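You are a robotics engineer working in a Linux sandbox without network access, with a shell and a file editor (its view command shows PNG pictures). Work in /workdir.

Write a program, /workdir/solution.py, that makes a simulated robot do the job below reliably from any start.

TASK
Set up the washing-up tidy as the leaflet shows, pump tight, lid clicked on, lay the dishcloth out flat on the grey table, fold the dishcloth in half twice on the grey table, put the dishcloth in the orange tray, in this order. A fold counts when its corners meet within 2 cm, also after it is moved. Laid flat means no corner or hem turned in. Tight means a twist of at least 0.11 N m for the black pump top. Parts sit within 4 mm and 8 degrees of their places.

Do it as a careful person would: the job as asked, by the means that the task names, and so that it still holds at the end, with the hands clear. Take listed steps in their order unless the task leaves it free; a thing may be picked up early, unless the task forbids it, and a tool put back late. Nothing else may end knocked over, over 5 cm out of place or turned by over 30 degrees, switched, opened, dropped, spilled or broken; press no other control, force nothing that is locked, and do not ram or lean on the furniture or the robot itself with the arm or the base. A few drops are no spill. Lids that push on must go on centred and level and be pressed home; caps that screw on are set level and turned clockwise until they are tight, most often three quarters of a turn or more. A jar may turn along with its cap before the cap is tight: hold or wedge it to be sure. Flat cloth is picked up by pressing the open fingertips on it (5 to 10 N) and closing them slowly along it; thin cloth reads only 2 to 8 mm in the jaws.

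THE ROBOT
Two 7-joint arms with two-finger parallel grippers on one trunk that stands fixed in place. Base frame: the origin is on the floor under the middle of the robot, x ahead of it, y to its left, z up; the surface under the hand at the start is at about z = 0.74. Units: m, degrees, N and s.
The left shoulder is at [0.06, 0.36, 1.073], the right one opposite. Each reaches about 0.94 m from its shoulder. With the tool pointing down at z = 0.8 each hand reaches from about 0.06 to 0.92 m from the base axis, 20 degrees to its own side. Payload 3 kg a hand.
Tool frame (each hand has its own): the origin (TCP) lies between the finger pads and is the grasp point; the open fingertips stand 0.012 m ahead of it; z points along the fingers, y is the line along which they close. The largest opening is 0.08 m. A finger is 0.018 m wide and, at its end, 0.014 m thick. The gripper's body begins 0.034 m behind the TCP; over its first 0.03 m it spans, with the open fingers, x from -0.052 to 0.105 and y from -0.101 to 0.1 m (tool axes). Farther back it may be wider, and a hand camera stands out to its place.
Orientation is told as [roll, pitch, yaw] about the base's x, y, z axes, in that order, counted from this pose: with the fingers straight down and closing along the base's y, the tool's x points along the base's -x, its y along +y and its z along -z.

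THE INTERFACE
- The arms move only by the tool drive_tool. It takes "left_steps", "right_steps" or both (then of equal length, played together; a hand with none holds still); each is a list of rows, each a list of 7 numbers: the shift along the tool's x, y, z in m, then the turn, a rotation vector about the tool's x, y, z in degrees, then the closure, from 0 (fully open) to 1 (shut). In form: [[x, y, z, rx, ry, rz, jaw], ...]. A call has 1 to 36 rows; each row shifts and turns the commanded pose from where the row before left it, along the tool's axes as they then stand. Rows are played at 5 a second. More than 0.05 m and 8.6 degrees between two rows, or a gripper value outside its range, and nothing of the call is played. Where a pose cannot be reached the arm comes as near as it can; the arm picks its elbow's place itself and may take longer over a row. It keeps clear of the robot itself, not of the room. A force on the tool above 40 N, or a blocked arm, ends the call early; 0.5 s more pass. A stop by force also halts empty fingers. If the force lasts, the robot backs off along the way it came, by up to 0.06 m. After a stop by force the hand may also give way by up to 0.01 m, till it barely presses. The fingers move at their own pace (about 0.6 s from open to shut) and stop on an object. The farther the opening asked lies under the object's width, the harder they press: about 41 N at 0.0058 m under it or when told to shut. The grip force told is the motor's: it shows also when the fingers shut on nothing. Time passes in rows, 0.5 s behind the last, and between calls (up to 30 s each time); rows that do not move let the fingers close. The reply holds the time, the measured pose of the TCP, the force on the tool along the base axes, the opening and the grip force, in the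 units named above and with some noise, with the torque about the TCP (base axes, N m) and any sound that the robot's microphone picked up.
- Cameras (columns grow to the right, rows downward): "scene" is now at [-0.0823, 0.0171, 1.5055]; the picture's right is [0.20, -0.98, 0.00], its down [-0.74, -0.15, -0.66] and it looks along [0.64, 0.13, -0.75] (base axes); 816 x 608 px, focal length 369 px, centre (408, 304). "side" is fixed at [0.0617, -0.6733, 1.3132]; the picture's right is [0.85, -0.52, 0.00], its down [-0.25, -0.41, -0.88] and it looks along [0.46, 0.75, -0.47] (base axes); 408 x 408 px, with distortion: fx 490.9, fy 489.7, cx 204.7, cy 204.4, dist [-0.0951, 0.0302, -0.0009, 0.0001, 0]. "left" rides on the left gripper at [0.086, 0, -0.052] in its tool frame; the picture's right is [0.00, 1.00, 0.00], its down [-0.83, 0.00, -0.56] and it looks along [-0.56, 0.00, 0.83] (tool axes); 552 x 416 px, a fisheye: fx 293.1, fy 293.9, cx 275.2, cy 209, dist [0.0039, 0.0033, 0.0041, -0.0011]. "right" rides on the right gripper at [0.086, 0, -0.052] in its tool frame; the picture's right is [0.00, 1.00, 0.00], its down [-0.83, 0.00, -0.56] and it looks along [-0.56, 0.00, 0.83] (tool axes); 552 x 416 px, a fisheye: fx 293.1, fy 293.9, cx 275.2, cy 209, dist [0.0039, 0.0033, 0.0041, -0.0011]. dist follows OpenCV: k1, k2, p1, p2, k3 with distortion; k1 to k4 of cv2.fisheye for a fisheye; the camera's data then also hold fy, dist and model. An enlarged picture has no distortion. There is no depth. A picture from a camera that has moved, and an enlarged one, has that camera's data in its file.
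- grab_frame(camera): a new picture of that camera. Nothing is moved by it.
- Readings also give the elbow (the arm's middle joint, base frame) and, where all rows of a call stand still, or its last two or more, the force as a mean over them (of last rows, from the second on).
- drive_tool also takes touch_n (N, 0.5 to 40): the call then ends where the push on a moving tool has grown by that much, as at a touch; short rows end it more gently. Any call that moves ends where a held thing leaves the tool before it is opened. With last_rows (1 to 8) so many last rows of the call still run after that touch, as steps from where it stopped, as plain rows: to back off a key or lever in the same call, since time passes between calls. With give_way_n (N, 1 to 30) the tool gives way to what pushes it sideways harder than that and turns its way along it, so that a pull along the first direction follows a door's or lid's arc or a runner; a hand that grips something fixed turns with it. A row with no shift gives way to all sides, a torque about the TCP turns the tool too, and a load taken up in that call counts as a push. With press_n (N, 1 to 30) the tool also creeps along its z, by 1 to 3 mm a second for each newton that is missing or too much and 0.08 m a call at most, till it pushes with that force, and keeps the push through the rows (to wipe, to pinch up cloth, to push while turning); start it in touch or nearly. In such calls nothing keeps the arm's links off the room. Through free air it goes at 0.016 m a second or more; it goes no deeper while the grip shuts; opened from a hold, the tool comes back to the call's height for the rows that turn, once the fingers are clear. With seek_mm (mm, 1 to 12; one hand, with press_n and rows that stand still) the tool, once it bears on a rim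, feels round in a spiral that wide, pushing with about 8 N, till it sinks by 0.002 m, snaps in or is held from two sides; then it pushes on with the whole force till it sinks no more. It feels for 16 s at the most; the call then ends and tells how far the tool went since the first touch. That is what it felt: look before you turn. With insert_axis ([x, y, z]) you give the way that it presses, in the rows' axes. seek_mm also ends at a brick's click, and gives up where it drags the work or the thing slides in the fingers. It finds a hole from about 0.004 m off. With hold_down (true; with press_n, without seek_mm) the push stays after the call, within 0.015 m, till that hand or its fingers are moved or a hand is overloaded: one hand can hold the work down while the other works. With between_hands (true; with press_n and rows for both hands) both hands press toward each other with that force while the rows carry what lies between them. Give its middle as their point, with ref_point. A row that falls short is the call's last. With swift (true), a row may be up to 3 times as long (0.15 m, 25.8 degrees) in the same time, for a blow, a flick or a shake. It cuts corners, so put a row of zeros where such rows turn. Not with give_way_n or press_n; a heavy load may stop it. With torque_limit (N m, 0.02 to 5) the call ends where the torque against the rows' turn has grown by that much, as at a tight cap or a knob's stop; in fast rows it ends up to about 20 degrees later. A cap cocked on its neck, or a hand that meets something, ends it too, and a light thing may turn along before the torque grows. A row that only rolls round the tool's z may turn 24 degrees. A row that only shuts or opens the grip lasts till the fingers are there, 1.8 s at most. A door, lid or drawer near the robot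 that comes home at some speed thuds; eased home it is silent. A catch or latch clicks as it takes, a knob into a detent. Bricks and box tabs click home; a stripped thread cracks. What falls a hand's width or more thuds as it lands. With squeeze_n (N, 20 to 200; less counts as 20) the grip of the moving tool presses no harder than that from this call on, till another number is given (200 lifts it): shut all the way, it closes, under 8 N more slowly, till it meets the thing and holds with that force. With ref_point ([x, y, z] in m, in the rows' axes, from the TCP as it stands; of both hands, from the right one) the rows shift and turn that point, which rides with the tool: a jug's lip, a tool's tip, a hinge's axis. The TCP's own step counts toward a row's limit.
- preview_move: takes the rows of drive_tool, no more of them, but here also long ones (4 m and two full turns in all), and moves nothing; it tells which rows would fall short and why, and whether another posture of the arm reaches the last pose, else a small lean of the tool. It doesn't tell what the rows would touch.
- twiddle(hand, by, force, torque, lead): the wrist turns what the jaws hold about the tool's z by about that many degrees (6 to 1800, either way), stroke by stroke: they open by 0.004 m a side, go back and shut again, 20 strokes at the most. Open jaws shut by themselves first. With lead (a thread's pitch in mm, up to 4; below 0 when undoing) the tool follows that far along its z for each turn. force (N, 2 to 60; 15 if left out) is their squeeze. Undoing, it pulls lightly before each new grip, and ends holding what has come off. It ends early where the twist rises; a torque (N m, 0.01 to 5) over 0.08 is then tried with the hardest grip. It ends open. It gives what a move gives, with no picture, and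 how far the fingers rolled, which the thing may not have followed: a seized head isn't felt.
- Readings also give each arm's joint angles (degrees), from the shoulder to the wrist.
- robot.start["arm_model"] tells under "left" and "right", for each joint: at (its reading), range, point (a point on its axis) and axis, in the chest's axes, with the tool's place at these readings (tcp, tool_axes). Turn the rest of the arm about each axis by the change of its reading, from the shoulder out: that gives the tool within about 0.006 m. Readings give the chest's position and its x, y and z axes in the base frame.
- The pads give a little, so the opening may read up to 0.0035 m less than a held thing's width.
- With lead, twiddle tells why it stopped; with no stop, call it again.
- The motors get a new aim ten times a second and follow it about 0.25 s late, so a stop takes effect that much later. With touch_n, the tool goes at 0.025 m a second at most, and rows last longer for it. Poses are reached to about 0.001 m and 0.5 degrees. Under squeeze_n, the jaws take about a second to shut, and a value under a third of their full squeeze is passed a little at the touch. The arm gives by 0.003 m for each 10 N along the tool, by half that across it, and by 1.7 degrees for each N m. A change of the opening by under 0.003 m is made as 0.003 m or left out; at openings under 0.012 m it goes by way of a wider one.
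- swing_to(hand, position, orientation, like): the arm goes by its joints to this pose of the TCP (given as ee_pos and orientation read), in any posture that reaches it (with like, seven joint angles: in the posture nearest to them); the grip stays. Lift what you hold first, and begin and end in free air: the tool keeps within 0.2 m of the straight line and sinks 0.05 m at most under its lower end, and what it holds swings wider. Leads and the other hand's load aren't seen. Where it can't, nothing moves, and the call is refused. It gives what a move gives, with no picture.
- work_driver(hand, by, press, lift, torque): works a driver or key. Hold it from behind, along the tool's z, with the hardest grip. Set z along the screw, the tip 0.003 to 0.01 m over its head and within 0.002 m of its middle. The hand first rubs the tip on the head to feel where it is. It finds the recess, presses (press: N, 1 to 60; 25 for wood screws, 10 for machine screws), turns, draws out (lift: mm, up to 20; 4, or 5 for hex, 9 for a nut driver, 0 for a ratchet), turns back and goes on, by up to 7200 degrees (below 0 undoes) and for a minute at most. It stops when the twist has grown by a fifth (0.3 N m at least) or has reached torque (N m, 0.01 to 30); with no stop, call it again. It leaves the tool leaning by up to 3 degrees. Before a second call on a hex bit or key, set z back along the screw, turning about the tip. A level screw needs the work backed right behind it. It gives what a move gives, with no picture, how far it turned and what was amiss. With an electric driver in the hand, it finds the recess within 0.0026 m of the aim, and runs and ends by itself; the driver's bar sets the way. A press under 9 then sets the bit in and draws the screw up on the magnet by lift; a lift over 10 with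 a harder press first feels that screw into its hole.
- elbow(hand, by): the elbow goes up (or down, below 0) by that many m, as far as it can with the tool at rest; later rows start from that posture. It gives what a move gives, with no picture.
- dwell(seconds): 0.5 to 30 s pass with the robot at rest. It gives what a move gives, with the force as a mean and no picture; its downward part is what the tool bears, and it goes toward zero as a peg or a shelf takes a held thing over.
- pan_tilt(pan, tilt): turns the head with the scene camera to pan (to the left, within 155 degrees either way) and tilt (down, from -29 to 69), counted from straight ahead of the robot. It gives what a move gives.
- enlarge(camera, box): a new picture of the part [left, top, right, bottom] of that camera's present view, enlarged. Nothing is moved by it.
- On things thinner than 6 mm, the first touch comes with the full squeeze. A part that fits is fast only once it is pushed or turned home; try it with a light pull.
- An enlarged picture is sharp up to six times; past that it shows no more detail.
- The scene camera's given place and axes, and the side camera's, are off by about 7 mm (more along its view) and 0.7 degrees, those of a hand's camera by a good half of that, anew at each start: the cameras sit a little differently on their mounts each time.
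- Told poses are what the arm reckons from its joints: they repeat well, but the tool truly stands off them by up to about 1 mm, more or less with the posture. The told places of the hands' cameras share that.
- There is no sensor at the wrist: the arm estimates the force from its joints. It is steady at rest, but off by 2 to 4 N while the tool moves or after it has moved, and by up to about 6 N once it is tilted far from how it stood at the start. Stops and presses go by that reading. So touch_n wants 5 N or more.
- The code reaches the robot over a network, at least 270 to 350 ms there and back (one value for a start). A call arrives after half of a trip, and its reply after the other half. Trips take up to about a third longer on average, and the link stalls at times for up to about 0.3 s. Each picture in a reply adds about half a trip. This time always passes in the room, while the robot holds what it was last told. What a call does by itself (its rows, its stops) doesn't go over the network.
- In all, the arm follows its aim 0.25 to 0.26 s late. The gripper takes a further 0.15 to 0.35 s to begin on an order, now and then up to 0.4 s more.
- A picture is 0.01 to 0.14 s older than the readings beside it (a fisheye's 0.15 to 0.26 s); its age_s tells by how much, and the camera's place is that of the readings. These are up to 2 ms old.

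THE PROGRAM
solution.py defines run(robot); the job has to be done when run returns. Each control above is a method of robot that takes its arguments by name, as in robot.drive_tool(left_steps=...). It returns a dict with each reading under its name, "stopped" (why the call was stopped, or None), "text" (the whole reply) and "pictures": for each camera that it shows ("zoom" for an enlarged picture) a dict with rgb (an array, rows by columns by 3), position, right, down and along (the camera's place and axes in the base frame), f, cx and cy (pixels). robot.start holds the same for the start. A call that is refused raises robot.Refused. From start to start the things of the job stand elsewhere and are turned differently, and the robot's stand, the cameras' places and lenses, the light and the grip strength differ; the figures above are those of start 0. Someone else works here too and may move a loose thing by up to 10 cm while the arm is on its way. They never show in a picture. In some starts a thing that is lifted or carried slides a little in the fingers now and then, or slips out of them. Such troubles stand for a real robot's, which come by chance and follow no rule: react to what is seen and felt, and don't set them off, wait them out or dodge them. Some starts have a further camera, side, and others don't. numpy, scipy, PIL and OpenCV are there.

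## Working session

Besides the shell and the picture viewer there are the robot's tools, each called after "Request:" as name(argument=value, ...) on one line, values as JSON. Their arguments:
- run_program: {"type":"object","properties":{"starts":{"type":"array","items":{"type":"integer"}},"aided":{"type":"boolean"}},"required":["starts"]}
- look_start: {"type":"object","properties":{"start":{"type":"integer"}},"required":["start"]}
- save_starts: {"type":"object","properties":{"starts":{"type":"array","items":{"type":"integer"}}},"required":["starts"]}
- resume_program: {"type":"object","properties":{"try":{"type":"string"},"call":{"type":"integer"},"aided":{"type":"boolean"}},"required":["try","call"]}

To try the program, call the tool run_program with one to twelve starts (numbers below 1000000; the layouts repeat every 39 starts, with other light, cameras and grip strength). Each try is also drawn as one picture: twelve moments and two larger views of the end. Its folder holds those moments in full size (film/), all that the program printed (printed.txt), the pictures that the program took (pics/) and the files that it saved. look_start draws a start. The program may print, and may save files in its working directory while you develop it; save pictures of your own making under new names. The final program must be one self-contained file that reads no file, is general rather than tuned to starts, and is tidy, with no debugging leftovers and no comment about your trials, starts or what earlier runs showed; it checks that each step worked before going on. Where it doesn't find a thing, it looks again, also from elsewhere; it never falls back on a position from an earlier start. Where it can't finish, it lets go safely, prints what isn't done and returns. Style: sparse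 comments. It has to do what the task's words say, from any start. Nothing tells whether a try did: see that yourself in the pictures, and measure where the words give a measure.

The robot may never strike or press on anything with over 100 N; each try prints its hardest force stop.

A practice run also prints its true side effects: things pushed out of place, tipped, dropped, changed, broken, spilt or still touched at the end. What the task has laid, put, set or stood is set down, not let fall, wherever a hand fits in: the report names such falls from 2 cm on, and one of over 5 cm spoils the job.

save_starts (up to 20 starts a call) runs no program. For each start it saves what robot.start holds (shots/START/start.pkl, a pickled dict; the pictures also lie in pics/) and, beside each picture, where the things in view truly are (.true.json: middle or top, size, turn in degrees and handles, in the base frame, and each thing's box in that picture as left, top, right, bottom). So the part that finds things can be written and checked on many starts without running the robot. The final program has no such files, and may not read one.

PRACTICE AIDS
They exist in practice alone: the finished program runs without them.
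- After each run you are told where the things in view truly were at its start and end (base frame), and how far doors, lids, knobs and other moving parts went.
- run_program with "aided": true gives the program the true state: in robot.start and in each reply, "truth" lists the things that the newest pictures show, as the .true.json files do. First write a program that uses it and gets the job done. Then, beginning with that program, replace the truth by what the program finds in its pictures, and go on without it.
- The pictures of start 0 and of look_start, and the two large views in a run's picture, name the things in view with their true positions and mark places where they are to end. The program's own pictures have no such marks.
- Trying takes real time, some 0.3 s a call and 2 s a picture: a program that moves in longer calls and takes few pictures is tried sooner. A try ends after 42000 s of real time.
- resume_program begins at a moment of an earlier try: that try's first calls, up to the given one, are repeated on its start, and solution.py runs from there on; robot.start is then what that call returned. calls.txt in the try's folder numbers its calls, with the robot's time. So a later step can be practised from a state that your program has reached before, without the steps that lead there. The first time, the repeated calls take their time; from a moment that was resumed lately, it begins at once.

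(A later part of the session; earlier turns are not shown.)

View /workdir/pics/m060.png

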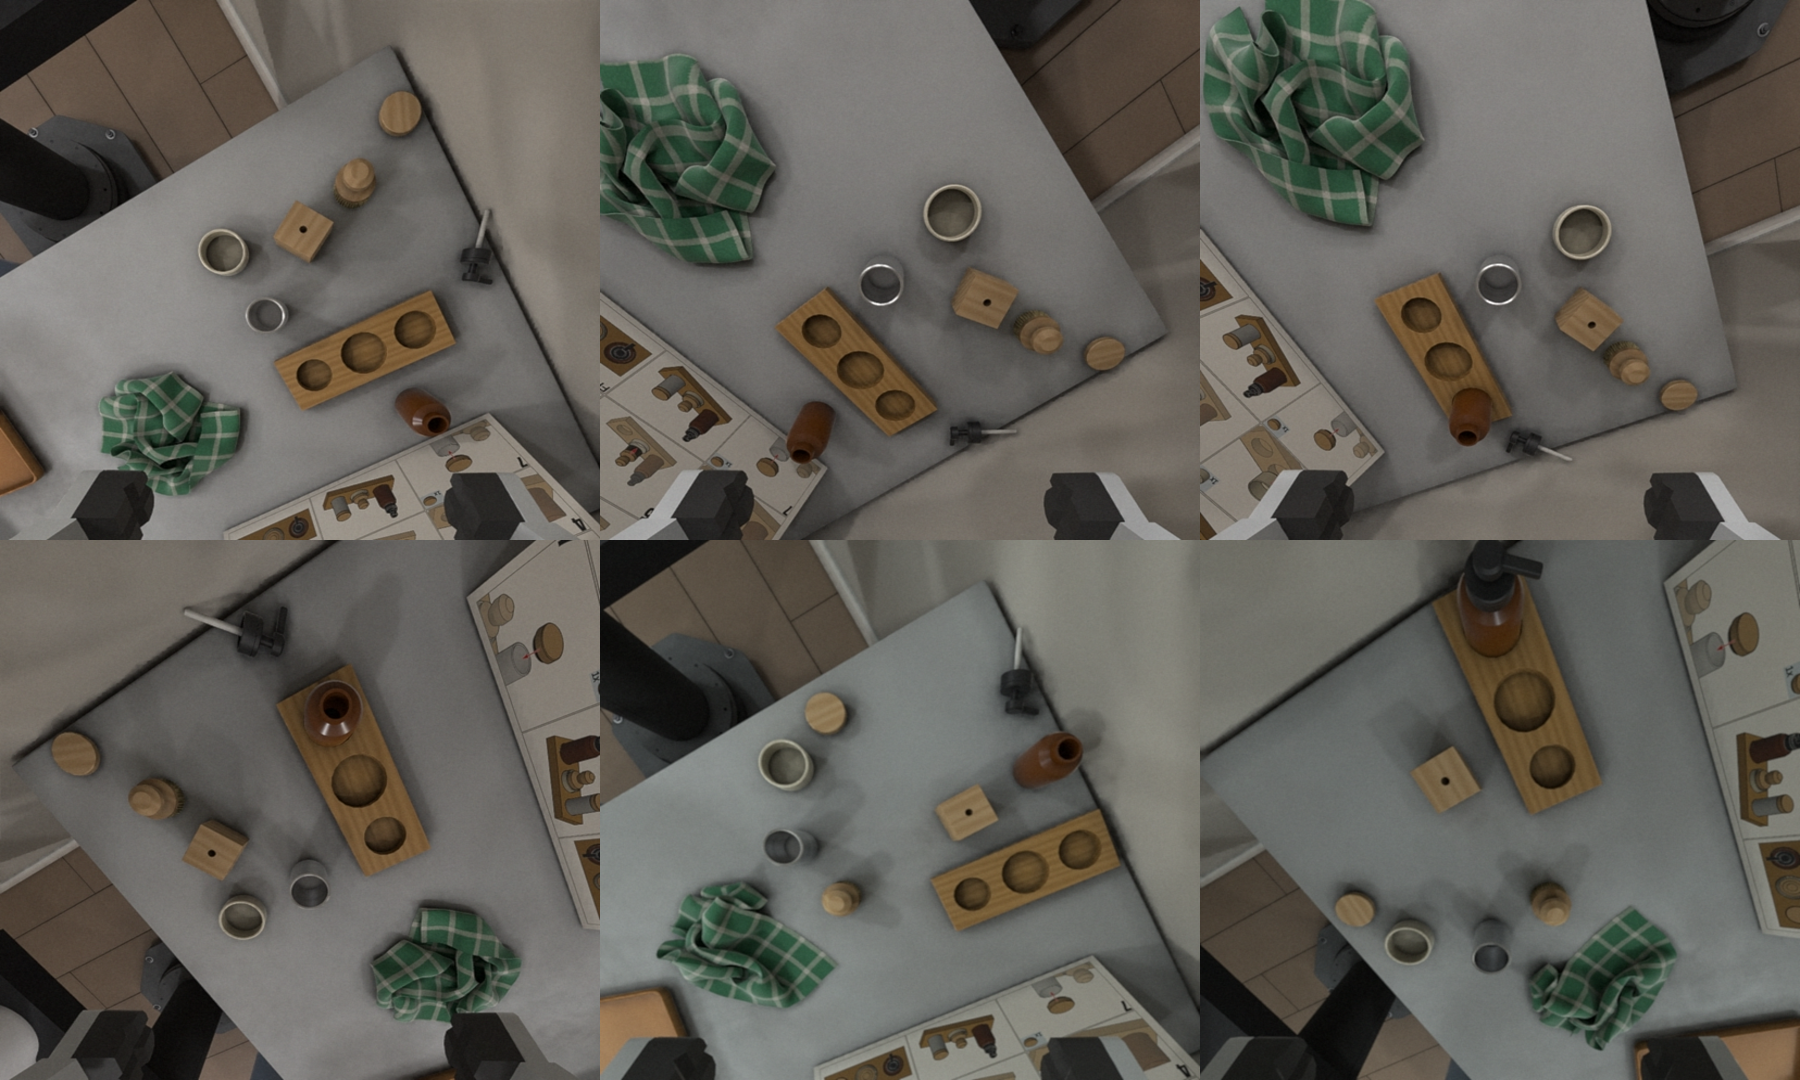

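```bash
cd /workdir; wc -l src/*.py solution.py; cat src/f_tidy.py
```

```text
   467 src/a_core.py
    77 src/b_room.py
    70 src/c_view.py
   451 src/d_parts.py
   154 src/e_sheet.py
   443 src/f_tidy.py
   153 src/g_courses.py
   506 src/g_laundry.py
    18 src/h_run.py
  2300 solution.py
  4639 total
# ---------------------------------------------------------------- setting up the tidy

YAWS = np.arange(-180, 180, 10.0)
RISE = 0.12
ATTEMPTS = 18
# The widths by which a lying part can be held, and where along it.
WAISTS = {'bottle': {0.05: (0.012, 0.04, 0.066), 0.026: (0.092,)}, 'pump': {0.034: (COLLAR,)}, 'brush': {0.032: (0.05,), 0.047: (0.022,)},
          'tin': {0.044: (0.01, 0.038, 0.065)}, 'dish': {0.056: (0.014,)}}
PROBES = np.array(sorted((0.0013 * (i * heading(0) + j * heading(60)) for i, j in lattice(range(-4, 5), range(-4, 5))),
                         key=lambda p: norm(p * (1, 1.3, 0))))[1:31]


def holder_of(name):
    return STACKED[name][0] if name in STACKED else 'base'


def tool_on(pose, grip):
    return Pose(on(pose, grip.pos), pose.axes @ grip.axes)


def glares(name, pose):
    """The shine on a lying tin hides its outline from close by."""
    return name == 'tin' and lies(pose)


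def opening(name, pose, width):
    return width + (0.034 if glares(name, pose) else 0.02)


def grip_yaws(name, pose):
    if lies(pose):
        level = bearing(np.cross(UP, pose.axes[:, 2]) @ pose.axes) + 90
        return level, level + 180
    return YAWS[np.abs(wrap(YAWS, 180)) <= 40] if name == 'pump' else YAWS


class Tidy:
    """The left hand sets up the tidy. A grip is the tool's pose in the frame of the part."""

    def __init__(self, body, room, eyes):
        self.body, self.room, self.eyes, self.hand = body, room, eyes, body.left
        self.origin, self.failures, self.misses, self.random = None, 0, [], np.random.default_rng(0)

    def work(self):
        for name in PARTS:
            self.insist(self.fit, name)
            if name == 'pump':
                self.insist(self.screw_down)
        self.insist(self.click_lid)

    def insist(self, step, *arguments):
        for self.failures in range(ATTEMPTS):
            try:
                return step(*arguments)
            except Trouble as trouble:
                log('TROUBLE', trouble)  #DEV
                self.withdraw()
                if self.failures == ATTEMPTS - 1:
                    raise trouble
                self.take_stock()

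    def take_stock(self):
        """Surveys the table. A part that shows in none of its usual poses is moved, so that it falls into one."""
        for _ in range(4):
            with suppress(Trouble):
                return self.eyes.survey()
            self.rescue(min(PARTS, key=lambda name: self.eyes.fits.get(name, 9)))
        self.eyes.survey()

    def rescue(self, name):
        """Takes a part by its middle and lays it down in the open; one that seems to stand may be upside down, and is turned onto its side."""
        hand, room, pose = self.hand, self.room, self.room.things[name]
        grips = lattice(YAWS, (0, 20, -20), (0.018, 0.028, 0.04)) if lies(pose) else lattice(YAWS, [-30], ROUND[name][-1][-1] - vec(0, 0.008, 0.016))
        options = [(at_height(middle_of(name, pose), TABLE + z), tool_axes(yaw, pitch), abs(pitch) / 15 + 60 * z + self.random.uniform(0, 2)
                    + 15 * (heading(yaw + 90) @ pose.axes[:, 2]) ** 2, None) for yaw, pitch, z in grips]
        stations = [s for s in hand.stations(options, room.solids(name, 'cloth'), 0.074, RISE, near=solids_of(name, pose)) if s.cost < 13]
        room.lifted.add(name)
        try:
            if not stations:
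                return self.coax(name)
            hand.set_gap(0.074)
            station = hand.swing(stations, room.solids())
            log('RESCUE', name, station.pos, round(station.cost, 1))  #DEV
            self.lower(station.pos + 0.003 * UP, 0.06, 0.002)
            hand.set_gap(0)
            hand.move(station.above)
            log('   gap', hand.gap)  #DEV
            if hand.gap < 0.002:
                return self.coax(name)
            self.origin, hand.load = station, balls(np.zeros(3), 0.045)
            self.set_down(name, self.landings(name, station.axes if lies(pose) else tool_axes(0, 45)))
        except Trouble:
            log('   rescue failed', sys.exc_info()[1])  #DEV
            self.withdraw()

    def landings(self, name, axes):
        solids, spots = self.room.solids(name), self.free_spots() + 0.02 * UP
        spaces = clearance(solids[1:], balls(spots, 0.04)[:, None])
        options = [(spot, spin(yaw * UP) @ axes, self.risk(spot, space), None) for spot, space in zip(spots, spaces) for yaw in YAWS[::3]]
        return self.hand.stations(options, solids, OPEN, RISE, keep=150)

    def coax(self, name):
        """Drags a part toward the open under the shut fingertips; across its axis it rolls, half as far as they go."""
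        hand, room, pose = self.hand, self.room, self.room.things[name]
        solids, body, across = room.solids(name), spheres_of(name, pose), np.cross(UP, pose.axes[:, 2])
        crest, shifts = at_height(middle_of(name, pose), body[:, 2].max()), 0.06 * heading(np.arange(0, 360, 15))
        spaces = clearance(solids[1:], carried(body, np.linspace(0, 1, 5)[:, None, None] * shifts, np.eye(3)))
        costs = (400 * np.maximum(np.minimum(spaces[0], 0.003) - spaces.min(0), 0) + 60 * np.maximum(room.front + 0.12 - (crest + shifts)[:, 0], 0)
                 - 60 * clearance(solids[1:], balls(crest + shifts + 0.04 * UP)[:, None])
                 + self.random.uniform(0, 1 + self.failures / 6, len(shifts)))
        rolls = (shifts @ across)[:, None] * across
        strokes = (shifts + rolls) * (0.018 / np.maximum(norm(rolls), 0.018))[:, None]
        options = []
        for yaw, pitch, behind in lattice(YAWS[::2], (0, 15, -15, 30, -30, 45, -45, 60), (0.25, 0.05)):
            axes = tool_axes(yaw, pitch)
            pos = crest - axes @ (-0.009 * np.sign(pitch), 0, 0.012) - behind * (strokes @ across)[:, None] * across
            free = clearance(solids, carried(np.vstack([PALM, finger_spheres(0)]), pos + strokes, axes)) > 0.004
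            options += [(p, axes, cost + abs(pitch) / 15 - 5 * behind, stroke) for p, cost, stroke in zip(pos[free], costs[free], strokes[free])]
        hand.set_gap(0)
        station = hand.swing(hand.stations(options, solids, 0, RISE, 0.002, keep=150), room.solids())
        log('COAX', name, crest, station.tag, round(station.cost, 1), 'pitch %.0f' % np.degrees(np.arcsin(station.axes[2, 0])))  #DEV
        if self.lower(station.pos - 0.012 * UP, 0.06, 0.002) > -0.004:
            hand.move(hand.pos - 0.002 * UP)
            hand.move(hand.aim.pos + station.tag, step=0.004, touch_n=14)
        hand.move(at_height(hand.pos, station.above[2]))

    def withdraw(self):
        """Sets down what is held where it came from, lets go and lifts the hand."""
        hand = self.hand
        if self.origin:
            hand.set_gap(0)
        if self.origin and hand.gap > 0.003:
            hand.move(at_height(hand.pos, max(hand.pos[2], TABLE + 0.17)))
            with suppress(Trouble):
                hand.swing([self.origin], self.room.solids())
            self.lower(at_height(hand.aim.pos, self.origin.pos[2]), 0.01)
        self.let_go()
        hand.move(at_height(hand.pos, max(hand.pos[2], TABLE + 0.2)), step=0.02)

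    def reach(self, pos):
        if self.hand.move(pos, touch_n=8)['stopped'] or norm(self.hand.pos - pos) > 0.006:
            raise Trouble('something is in the way')

    def lower(self, pos, slowly, step=0.005):
        """Goes down till the held part bears; gives how far above `pos` that is."""
        if not self.hand.move(pos + slowly * UP, touch_n=8)['stopped']:
            self.hand.move(pos - 0.006 * UP, touch_n=6, step=step)
        log('   short by %.4f' % (self.hand.pos[2] - pos[2]))  #DEV
        return self.hand.pos[2] - pos[2]

    def feel_in(self, pos, rim):
        """Tries places round `pos`, lifting in between so as to drag nothing, till the part goes into its seat."""
        hand = self.hand
        level = hand.pos[2]
        for offset in PROBES @ spin(bearing(hand.axes[:, 1]) * UP - 90 * UP).T:
            stops = [at_height(hand.aim.pos, level + 0.0025)]
            stops += [at_height(pos + offset, level + z) for z in (0.0025, 0.0025, 0, -0.0025, -0.005, -0.007)]
            self.body.play({hand: [(stop, hand.aim.axes, hand.jaw) for stop in stops]}, touch_n=6)
            if hand.pos[2] < level - min(0.4 * rim, 0.004) or 'snap' in self.body.heard:
                return self.lower(pos + offset, min(hand.pos[2] - pos[2], 0.004))
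        return level - pos[2]

    def let_go(self):
        """Opens a little; at the height of the pump, wide enough to clear its spout."""
        hand = self.hand
        hand.move(hand.pos + 0.0005 * UP)
        hand.set_gap(OPEN if hand.pos[2] > TABLE + 0.1 else min(hand.gap + 0.011, OPEN))
        self.origin, hand.load = None, np.zeros((0, 4))

    def picks(self, name, grips, width):
        pose = self.room.things[name]
        options = [(*tool_on(pose, grip), self.random.uniform(0, self.failures), grip) for grip in grips]
        return self.hand.stations(options, self.room.solids(name), opening(name, pose, width), RISE, 0.0015, near=solids_of(name, pose))

    def puts(self, name, grip):
        room, holder, seat = self.room, holder_of(name), self.room.seat(name)
        options = [(*tool_on(upright(seat, yaw), grip), 0, grip) for yaw in YAWS]
        gap, rise = (OPEN, 0.09) if name == 'pump' else (PARTS[name].width + 0.008, TABLE + 0.12 - seat[2])
        return self.hand.stations(options, room.solids(name, holder), gap, rise, 0.0015, near=solids_of(holder, room.things[holder]))

    def free_spots(self):
        return lattice(self.room.front + np.arange(0.09, 0.33, 0.035), self.room.wall - np.arange(0.13, 0.5, 0.04), [TABLE])

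    def risk(self, spot, space):
        """A part is best put down well away from other things and from the table's edge."""
        return crowding(space / 4) + 20 * max(self.room.front + 0.2 - spot[0], 0)

    def stands(self, name, grip):
        solids, spots = self.room.solids(name), self.free_spots()
        spaces = clearance(solids[1:], balls(spots + 0.02 * UP, ROUND[name][0][0])[:, None])
        options = [(*tool_on(upright(spot, yaw), grip), self.risk(spot, space), grip)
                   for spot, space in zip(spots, spaces) if space > 0.015 for yaw in YAWS[::3]]
        return self.hand.stations(options, solids, PARTS[name].width + 0.012, RISE, keep=150)

    def plan(self, name):
        """How awkward the best grip is that also serves to put the part down, and its stations."""
        pose, part, best = self.room.things[name], PARTS[name], (99, None)
        for rank, lean in enumerate((45, 55, 35, 65, 75) if lies(pose) else (0, 10, 20, 30, 40, 50, 60)):
            for pitch, height in lattice(list({lean, -lean}), part.grips):
                extra = rank + 30 * (height - part.grips[0])
                if extra + 0.5 > best[0]:
                    continue
                if name in ('dish', 'lid', 'pump') and not lies(pose):
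                    height += 0.009 * np.sin(np.radians(lean)) + 0.004 * (name == 'pump')
                picks = self.picks(name, [Pose(height * UP, tool_axes(yaw, pitch)) for yaw in grip_yaws(name, pose)], part.width)
                puts = picks and (self.stands if lies(pose) and name != 'pump' else self.puts)(name, picks[0].tag)
                if puts and extra + picks[0].cost + puts[0].cost < best[0]:
                    best = extra + picks[0].cost + puts[0].cost, picks
                    log('PLAN', name, round(best[0], 1), pitch, round(height, 4), 'room %.4f %.4f' % (picks[0].room, puts[0].room))  #DEV
        return best

    def pick(self, name, stations, width):
        hand, room, pose = self.hand, self.room, self.room.things[name]
        if not stations:
            self.rescue(name)
            raise Trouble(f'the {name} cannot be reached')
        hand.set_gap(opening(name, pose, width))
        station = hand.swing(stations, room.solids())
        self.reach(station.pos + 0.07 * UP)
        if not glares(name, pose):
            pose = self.eyes.confirm(name, pose, turn=10 * (name == 'pump' or lies(pose)), share=0.75 if lies(pose) else 1)
        grip = station.tag
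        pos, axes = tool_on(pose, grip)
        hand.move(pos + 0.06 * UP, axes)
        self.reach(pos)
        hand.set_gap(0)
        log('   gap', hand.gap)  #DEV
        if abs(hand.gap + 0.0013 - width) > 0.0035:
            raise Trouble(f'the grip on the {name} has missed')
        self.origin, self.misses = station._replace(pos=pos, axes=axes, above=pos + RISE * UP), []
        hand.load = spheres_of(name, Pose(-grip.pos @ grip.axes, grip.axes.T))
        del room.things[name]
        room.lifted.add(name)
        if hand.move(pos + RISE * UP, step=0.02)['stopped'] or hand.gap < width - 0.008:
            raise Trouble(f'the {name} has slipped')
        return grip

    def carry(self, name, stations, level=None):
        width = self.hand.gap
        station = self.hand.swing(stations, self.room.solids(), level)
        if self.hand.gap < 0.75 * width:
            raise Trouble(f'the {name} has slipped')
        return station

    def set_down(self, name, stations):
        station = self.carry(name, stations)
        log('PLAN set down', station.pos, round(station.cost, 1))  #DEV
        self.lower(station.pos, 0.012)
        self.let_go()
        self.hand.move(at_height(self.hand.pos, station.above[2]))

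    def make_ready(self, name):
        """Brings a part that has fallen, or that the hand keeps missing, into a pose from which it can be fitted."""
        room = self.room
        self.misses.append(room.things[name].pos)
        tries = (norm(self.misses - self.misses[-1]) < 0.02).sum()
        if tries > 2 and tries % 2:
            self.eyes.reconsider(name)
        pose = room.things[name]
        if tries > 2 and (lies(pose) or pose.pos[2] < TABLE + 0.003):
            self.rescue(name)
            self.take_stock()
        elif lies(pose) and self.plan(name)[0] > 3 + 6 * tries:
            self.lay_free(name)
            self.take_stock()
        if lies(room.things[name]) and name != 'pump':
            self.set_down(name, self.stands(name, self.pick(name, self.plan(name)[1], PARTS[name].width)))
            self.take_stock()
            if lies(room.things[name]):
                raise Trouble(f'the {name} does not stand')

    def check_seated(self, name, sights=None):
        self.eyes.confirm(name, self.room.things[name], 0.004, 15 * (name == 'pump'), 0.6, sights)
        self.room.fitted.append(name)
        self.misses = []

    def fit(self, name):
        hand, room, part = self.hand, self.room, PARTS[name]
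        self.make_ready(name)
        if norm(room.things[name].pos - room.seat(name)) < 0.004:
            return self.check_seated(name, [self.eyes.visit(room.seat(name), 0.3)])
        grip = self.pick(name, self.plan(name)[1], part.width)
        station = self.carry(name, self.puts(name, grip), None if name == 'pump' else 12)
        seat = self.find_seat(name)
        pos, self.body.heard = seat + grip.pos, ''
        hand.move(at_height(pos, hand.aim.pos[2]))
        short = self.lower(pos, part.rim + 0.006)
        if 0.55 * part.rim < short < part.rim + 0.008:
            short = self.feel_in(pos, part.rim)
        # A pump that stays cocked on the neck comes level under the grips that screw it down.
        if not -0.0045 < short < (part.rim + 0.005 if name == 'pump' else 0.55 * part.rim) and 'snap' not in self.body.heard:
            raise Trouble(f'the {name} does not go into its place')
        if name in ('pump', 'lid'):
            hand.press(*((8, 5) if name == 'pump' else (21, 10)))
        self.let_go()
        room.things[name] = upright(at_height(hand.pos, seat[2]), bearing((hand.axes @ grip.axes.T)[:, 0]))
        hand.move(at_height(hand.pos, station.above[2]))
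        self.check_seated(name)

    def find_seat(self, name):
        """Looks past the held part; where that hides too much, the holder stays where it was last seen."""
        room, holder, sights = self.room, holder_of(name), [self.eyes.look(wide=True)]
        with suppress(Trouble):
            known = room.things[holder]
            seen = self.eyes.confirm(holder, known, turn=5 * (holder == 'base'), sights=sights)
            if name != 'pump' or norm(seen.pos - known.pos) > 0.005:
                room.place(holder, seen)
        if holder != 'base':
            return room.seat(name)
        well, fit = settle(name + ' well', sights, upright(at_height(room.seat(name), TABLE)), 0.002)
        told(name + ' well', well, fit, upright(at_height(room.seat(name), TABLE)))  #DEV
        return well.pos + WELL_FLOOR * UP if fit > 0.35 else room.seat(name)

    def lay_free(self, name):
        """A lying part that cannot be taken as needed is taken in any other way and laid down in the open."""
        hand, room, part, pose = self.hand, self.room, PARTS[name], self.room.things[name]
        tops = heading(bearing(UP @ pose.axes) + np.arange(-30, 31, 15))
        holds = {width: [Pose(z * UP + 0.004 * top, tool_axes(bearing(top) + flip, pitch)) for z in heights for top in tops for flip in (0, 180)
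                         for pitch in range(-120, 121, 15)] for width, heights in WAISTS[name].items()}
        if name == 'pump':
            sides = [(side, axis) for side in tops for axis in (UP, -UP)]
            holds[0.04] = [Pose(0.07 * UP + 0.0165 * side + shift * np.cross(side, UP), np.c_[np.cross(side, axis), axis, -side])
                           for side, axis in sides for shift in (0, 0.005, -0.005)]
            holds[0.006] = [Pose(z * UP + 0.003 * side, spin(pitch * np.cross(side, UP)) @ np.c_[axis, np.cross(axis, side), -side])
                            for side, axis in sides for z in (0.03, 0.015) for pitch in (0, 17, -17, 35)]
        choices = [(self.picks(name, [g for g in grips if (pose.axes @ g.axes)[2, 2] < -0.75], width), width) for width, grips in holds.items()]
        stations, width = min(choices, key=lambda c: c[0][0].cost + 2 * (c[1] < 0.01) if c[0] else 99)
        grip = self.pick(name, stations, width)
        solids = room.solids()[1:]
        places = [lying(spot, yaw, np.sign(pose.axes[2, 1]), False) if name == 'pump' else toppled(name, spot, yaw)
                  for spot in self.free_spots() for yaw in YAWS[::3]]
        again = [(*tool_on(place, Pose(part.grips[0] * UP, tool_axes(yaw, pitch))), 0, place) for place in places
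                 if clearance(solids, spheres_of(name, place)) > 0.015 for yaw in grip_yaws(name, place) for pitch in (45, -45)]
        again = hand.stations(again, room.solids(), part.width + 0.02, RISE, 0.0015, keep=150)
        options = [(*tool_on(s.tag, grip), s.cost + self.risk(s.pos, clearance(solids, spheres_of(name, s.tag))), grip) for s in again]
        log('PLAN relay', width)  #DEV
        self.set_down(name, hand.stations(options, solids, width + 0.015, RISE))

    def plan_strokes(self):
        """Stations at the pump from which the hand can turn it clockwise by a quarter turn."""
        hand, room = self.hand, self.room
        pos = room.things['pump'].pos + 0.065 * UP
        solids, best = room.solids('pump', 'bottle'), (99, None)
        turns = spin(np.r_[0:-91:-10][:, None] * UP)[:, None]
        for rank, pitch in enumerate((0, 12, -12, 22, -22)):
            stations = best[0] > rank + 1 and hand.stations([(pos, tool_axes(yaw, pitch), 0, None) for yaw in YAWS], solids, OPEN, 0.07)
            if not stations:
                continue
            axes = turns @ np.array([s.axes for s in stations])
            q, fine = hand.chain.follow(np.array([s.q for s in stations]), np.broadcast_to(pos, axes.shape[:-1]), axes)
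            space = np.minimum(clearance(solids, carried(np.vstack([PALM, finger_spheres(OPEN)]), pos, axes)),
                               clearance(solids, hand.chain.spheres(q)) / 2).min(0)
            cost = (np.array([s.cost for s in stations]) + rank + crowding(space) + 99 * ((space < 0.002) | ~fine.all(0))
                    + self.random.uniform(0, self.failures, len(stations))
                    + np.maximum(15 - hand.chain.leeway(q).min(0), 0) / 5 + np.maximum(45 - q[..., 3].min(0), 0) / 10)
            if cost.min() < best[0]:
                best = cost.min(), [stations[i] for i in np.argsort(cost) if cost[i] < 99]
                log('PLAN strokes', round(best[0], 1), pitch, round(bearing(-best[1][0].axes[:, 0])))  #DEV
        if not best[1]:
            raise Trouble('there is no room to turn the pump')
        return best[1]

    def stroke(self, station, most, force=0, parts=1):
        """Grips the collar clear of the spout and turns it clockwise by up to `most`; gives the angle and the mean twist."""
        hand, pump = self.hand, self.room.things['pump']
        grip, notch = at_height(pump.pos, station.pos[2]), 2.5
        knuckles = balls(lattice([-0.009, 0, 0.009], [-0.029, 0.029], [-0.012, -0.018, -0.024]), 0.004)
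        fingers = np.vstack([finger_spheres(gap) for gap in (0.034, 0.046, 0.058)] + [knuckles, PALM])
        free = clearance(solids_of('pump', pump)[-1:], carried(fingers, grip, spin(np.arange(0, 360, notch)[:, None] * UP) @ station.axes)) > 0.001
        late = lambda turned: next((n for n in range(36) if free[turned - n]), 99)
        most = max(round(most / notch), 1)
        if late(0) > 36:
            raise Trouble('the spout is in the way')
        turn = notch * max(range(1, min(36 - late(0), most) + 1), key=lambda n: 1.01 * n - late(n) * (n < most))
        way = hand.path(grip + 0.012 * UP, spin(-notch * late(0) * UP) @ station.axes, turn=8.4)
        self.body.play({hand: way + hand.path(grip, start=way[-1])})
        hand.set_gap(0)
        if not 0.03 < hand.gap < 0.0345:
            raise Trouble('the grip on the pump has missed')
        rest, twists = hand.force[2], []
        for _ in range(3 if force > 15 else force > 0):
            if hand.force[2] - rest < force - 2:
                hand.move(hand.aim.pos - GIVE * (force - hand.force[2] + rest) * UP, count=2)
        for _ in range(parts):
            if hand.move(axes=spin(-turn / parts * UP) @ hand.aim.axes, turn=8.4)['stopped']:
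                raise Trouble('the pump jams')
            twists.append(hand.torque[2])
        log('   stroke late %.0f turn %.0f force %.0f twist %.2f z %.4f' % (notch * late(0), turn, hand.force[2], np.mean(twists), hand.pos[2]))  #DEV
        self.room.things['pump'] = Pose(pump.pos, spin(-turn * UP) @ pump.axes)
        self.body.play({hand: [(grip, hand.aim.axes, 1), (grip, hand.aim.axes, 0)]})
        return turn, np.mean(twists)

    def find_pump(self, station, screwed=0.0):
        """Looks at the pump on the bottle; gives how far its spout is anticlockwise of where the leaflet shows it."""
        room, sights = self.room, []
        self.hand.move(station.above)
        for turn in (-80, 0):
            self.hand.move(station.above, spin(turn * UP) @ station.axes, turn=8.4)
            sights.append(self.eyes.look(wide=True))
        known = room.things['pump']
        seen = self.eyes.confirm('pump', Pose(known.pos - screwed * UP, known.axes), 0.005, 60, sights=sights)
        pump = Pose(known.pos if norm(seen.pos[:2] - known.pos[:2]) < 0.004 else seen.pos + screwed * UP, seen.axes)
        room.things['base'] = self.eyes.confirm('base', room.things['base'], turn=8, share=0.5, sights=sights)
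        room.things.update(pump=pump, bottle=upright(at_height(pump.pos, TABLE + WELL_FLOOR)))
        return wrap(bearing(pump.axes[:, 0]) - bearing(room.things['base'].axes[:, 0]) + 90)

    def screw_down(self):
        """Pressed into its well, the bottle holds against the twist; unpressed, it turns along till the spout points right."""
        self.hand.set_gap(OPEN)
        station = self.hand.swing(self.plan_strokes(), self.room.solids())
        self.find_pump(station)
        turned = 0
        while turned < 700:
            turned += self.stroke(station, 90, 10 if turned < 500 else 22)[0]
        for force in (30, 31, 32):
            twist = self.stroke(station, 45, force, 6)[1] - self.stroke(station, 45, 0, 6)[1]
            log('   twist %.2f' % twist)  #DEV
            if twist > 0.12:
                break
        for _ in range(12):
            rest = self.find_pump(station, 0.004)
            log('   spout off %.0f' % rest)  #DEV
            if abs(rest) < 4.5:
                return
            # The spout is brought up to its place from one side, since turning back would loosen the pump.
            rest = rest % 360 - np.interp(rest % 360, (8, 20, 60), (1, 5, 16))
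            while rest > 1.5:
                rest -= self.stroke(station, rest)[0]
        raise Trouble('the spout does not point the way the leaflet shows')

    def click_lid(self):
        hand, room = self.hand, self.room
        for force in (30, 35):
            if 'snap' in self.body.heard:
                return
            hand.set_gap(0.012)
            options = [(room.things['lid'].pos + 0.029 * UP, tool_axes(yaw, pitch), abs(pitch) / 10, None)
                       for yaw in YAWS for pitch in (0, 15, -15, 30, -30)]
            station = hand.swing(hand.stations(options, room.solids('lid', 'tin'), 0.012, 0.07), room.solids())
            lid = self.eyes.confirm('lid', room.things['lid'], share=0.6)
            self.lower(lid.pos + 0.029 * UP, 0.01)
            hand.press(force, 12)
            hand.move(station.above)
```

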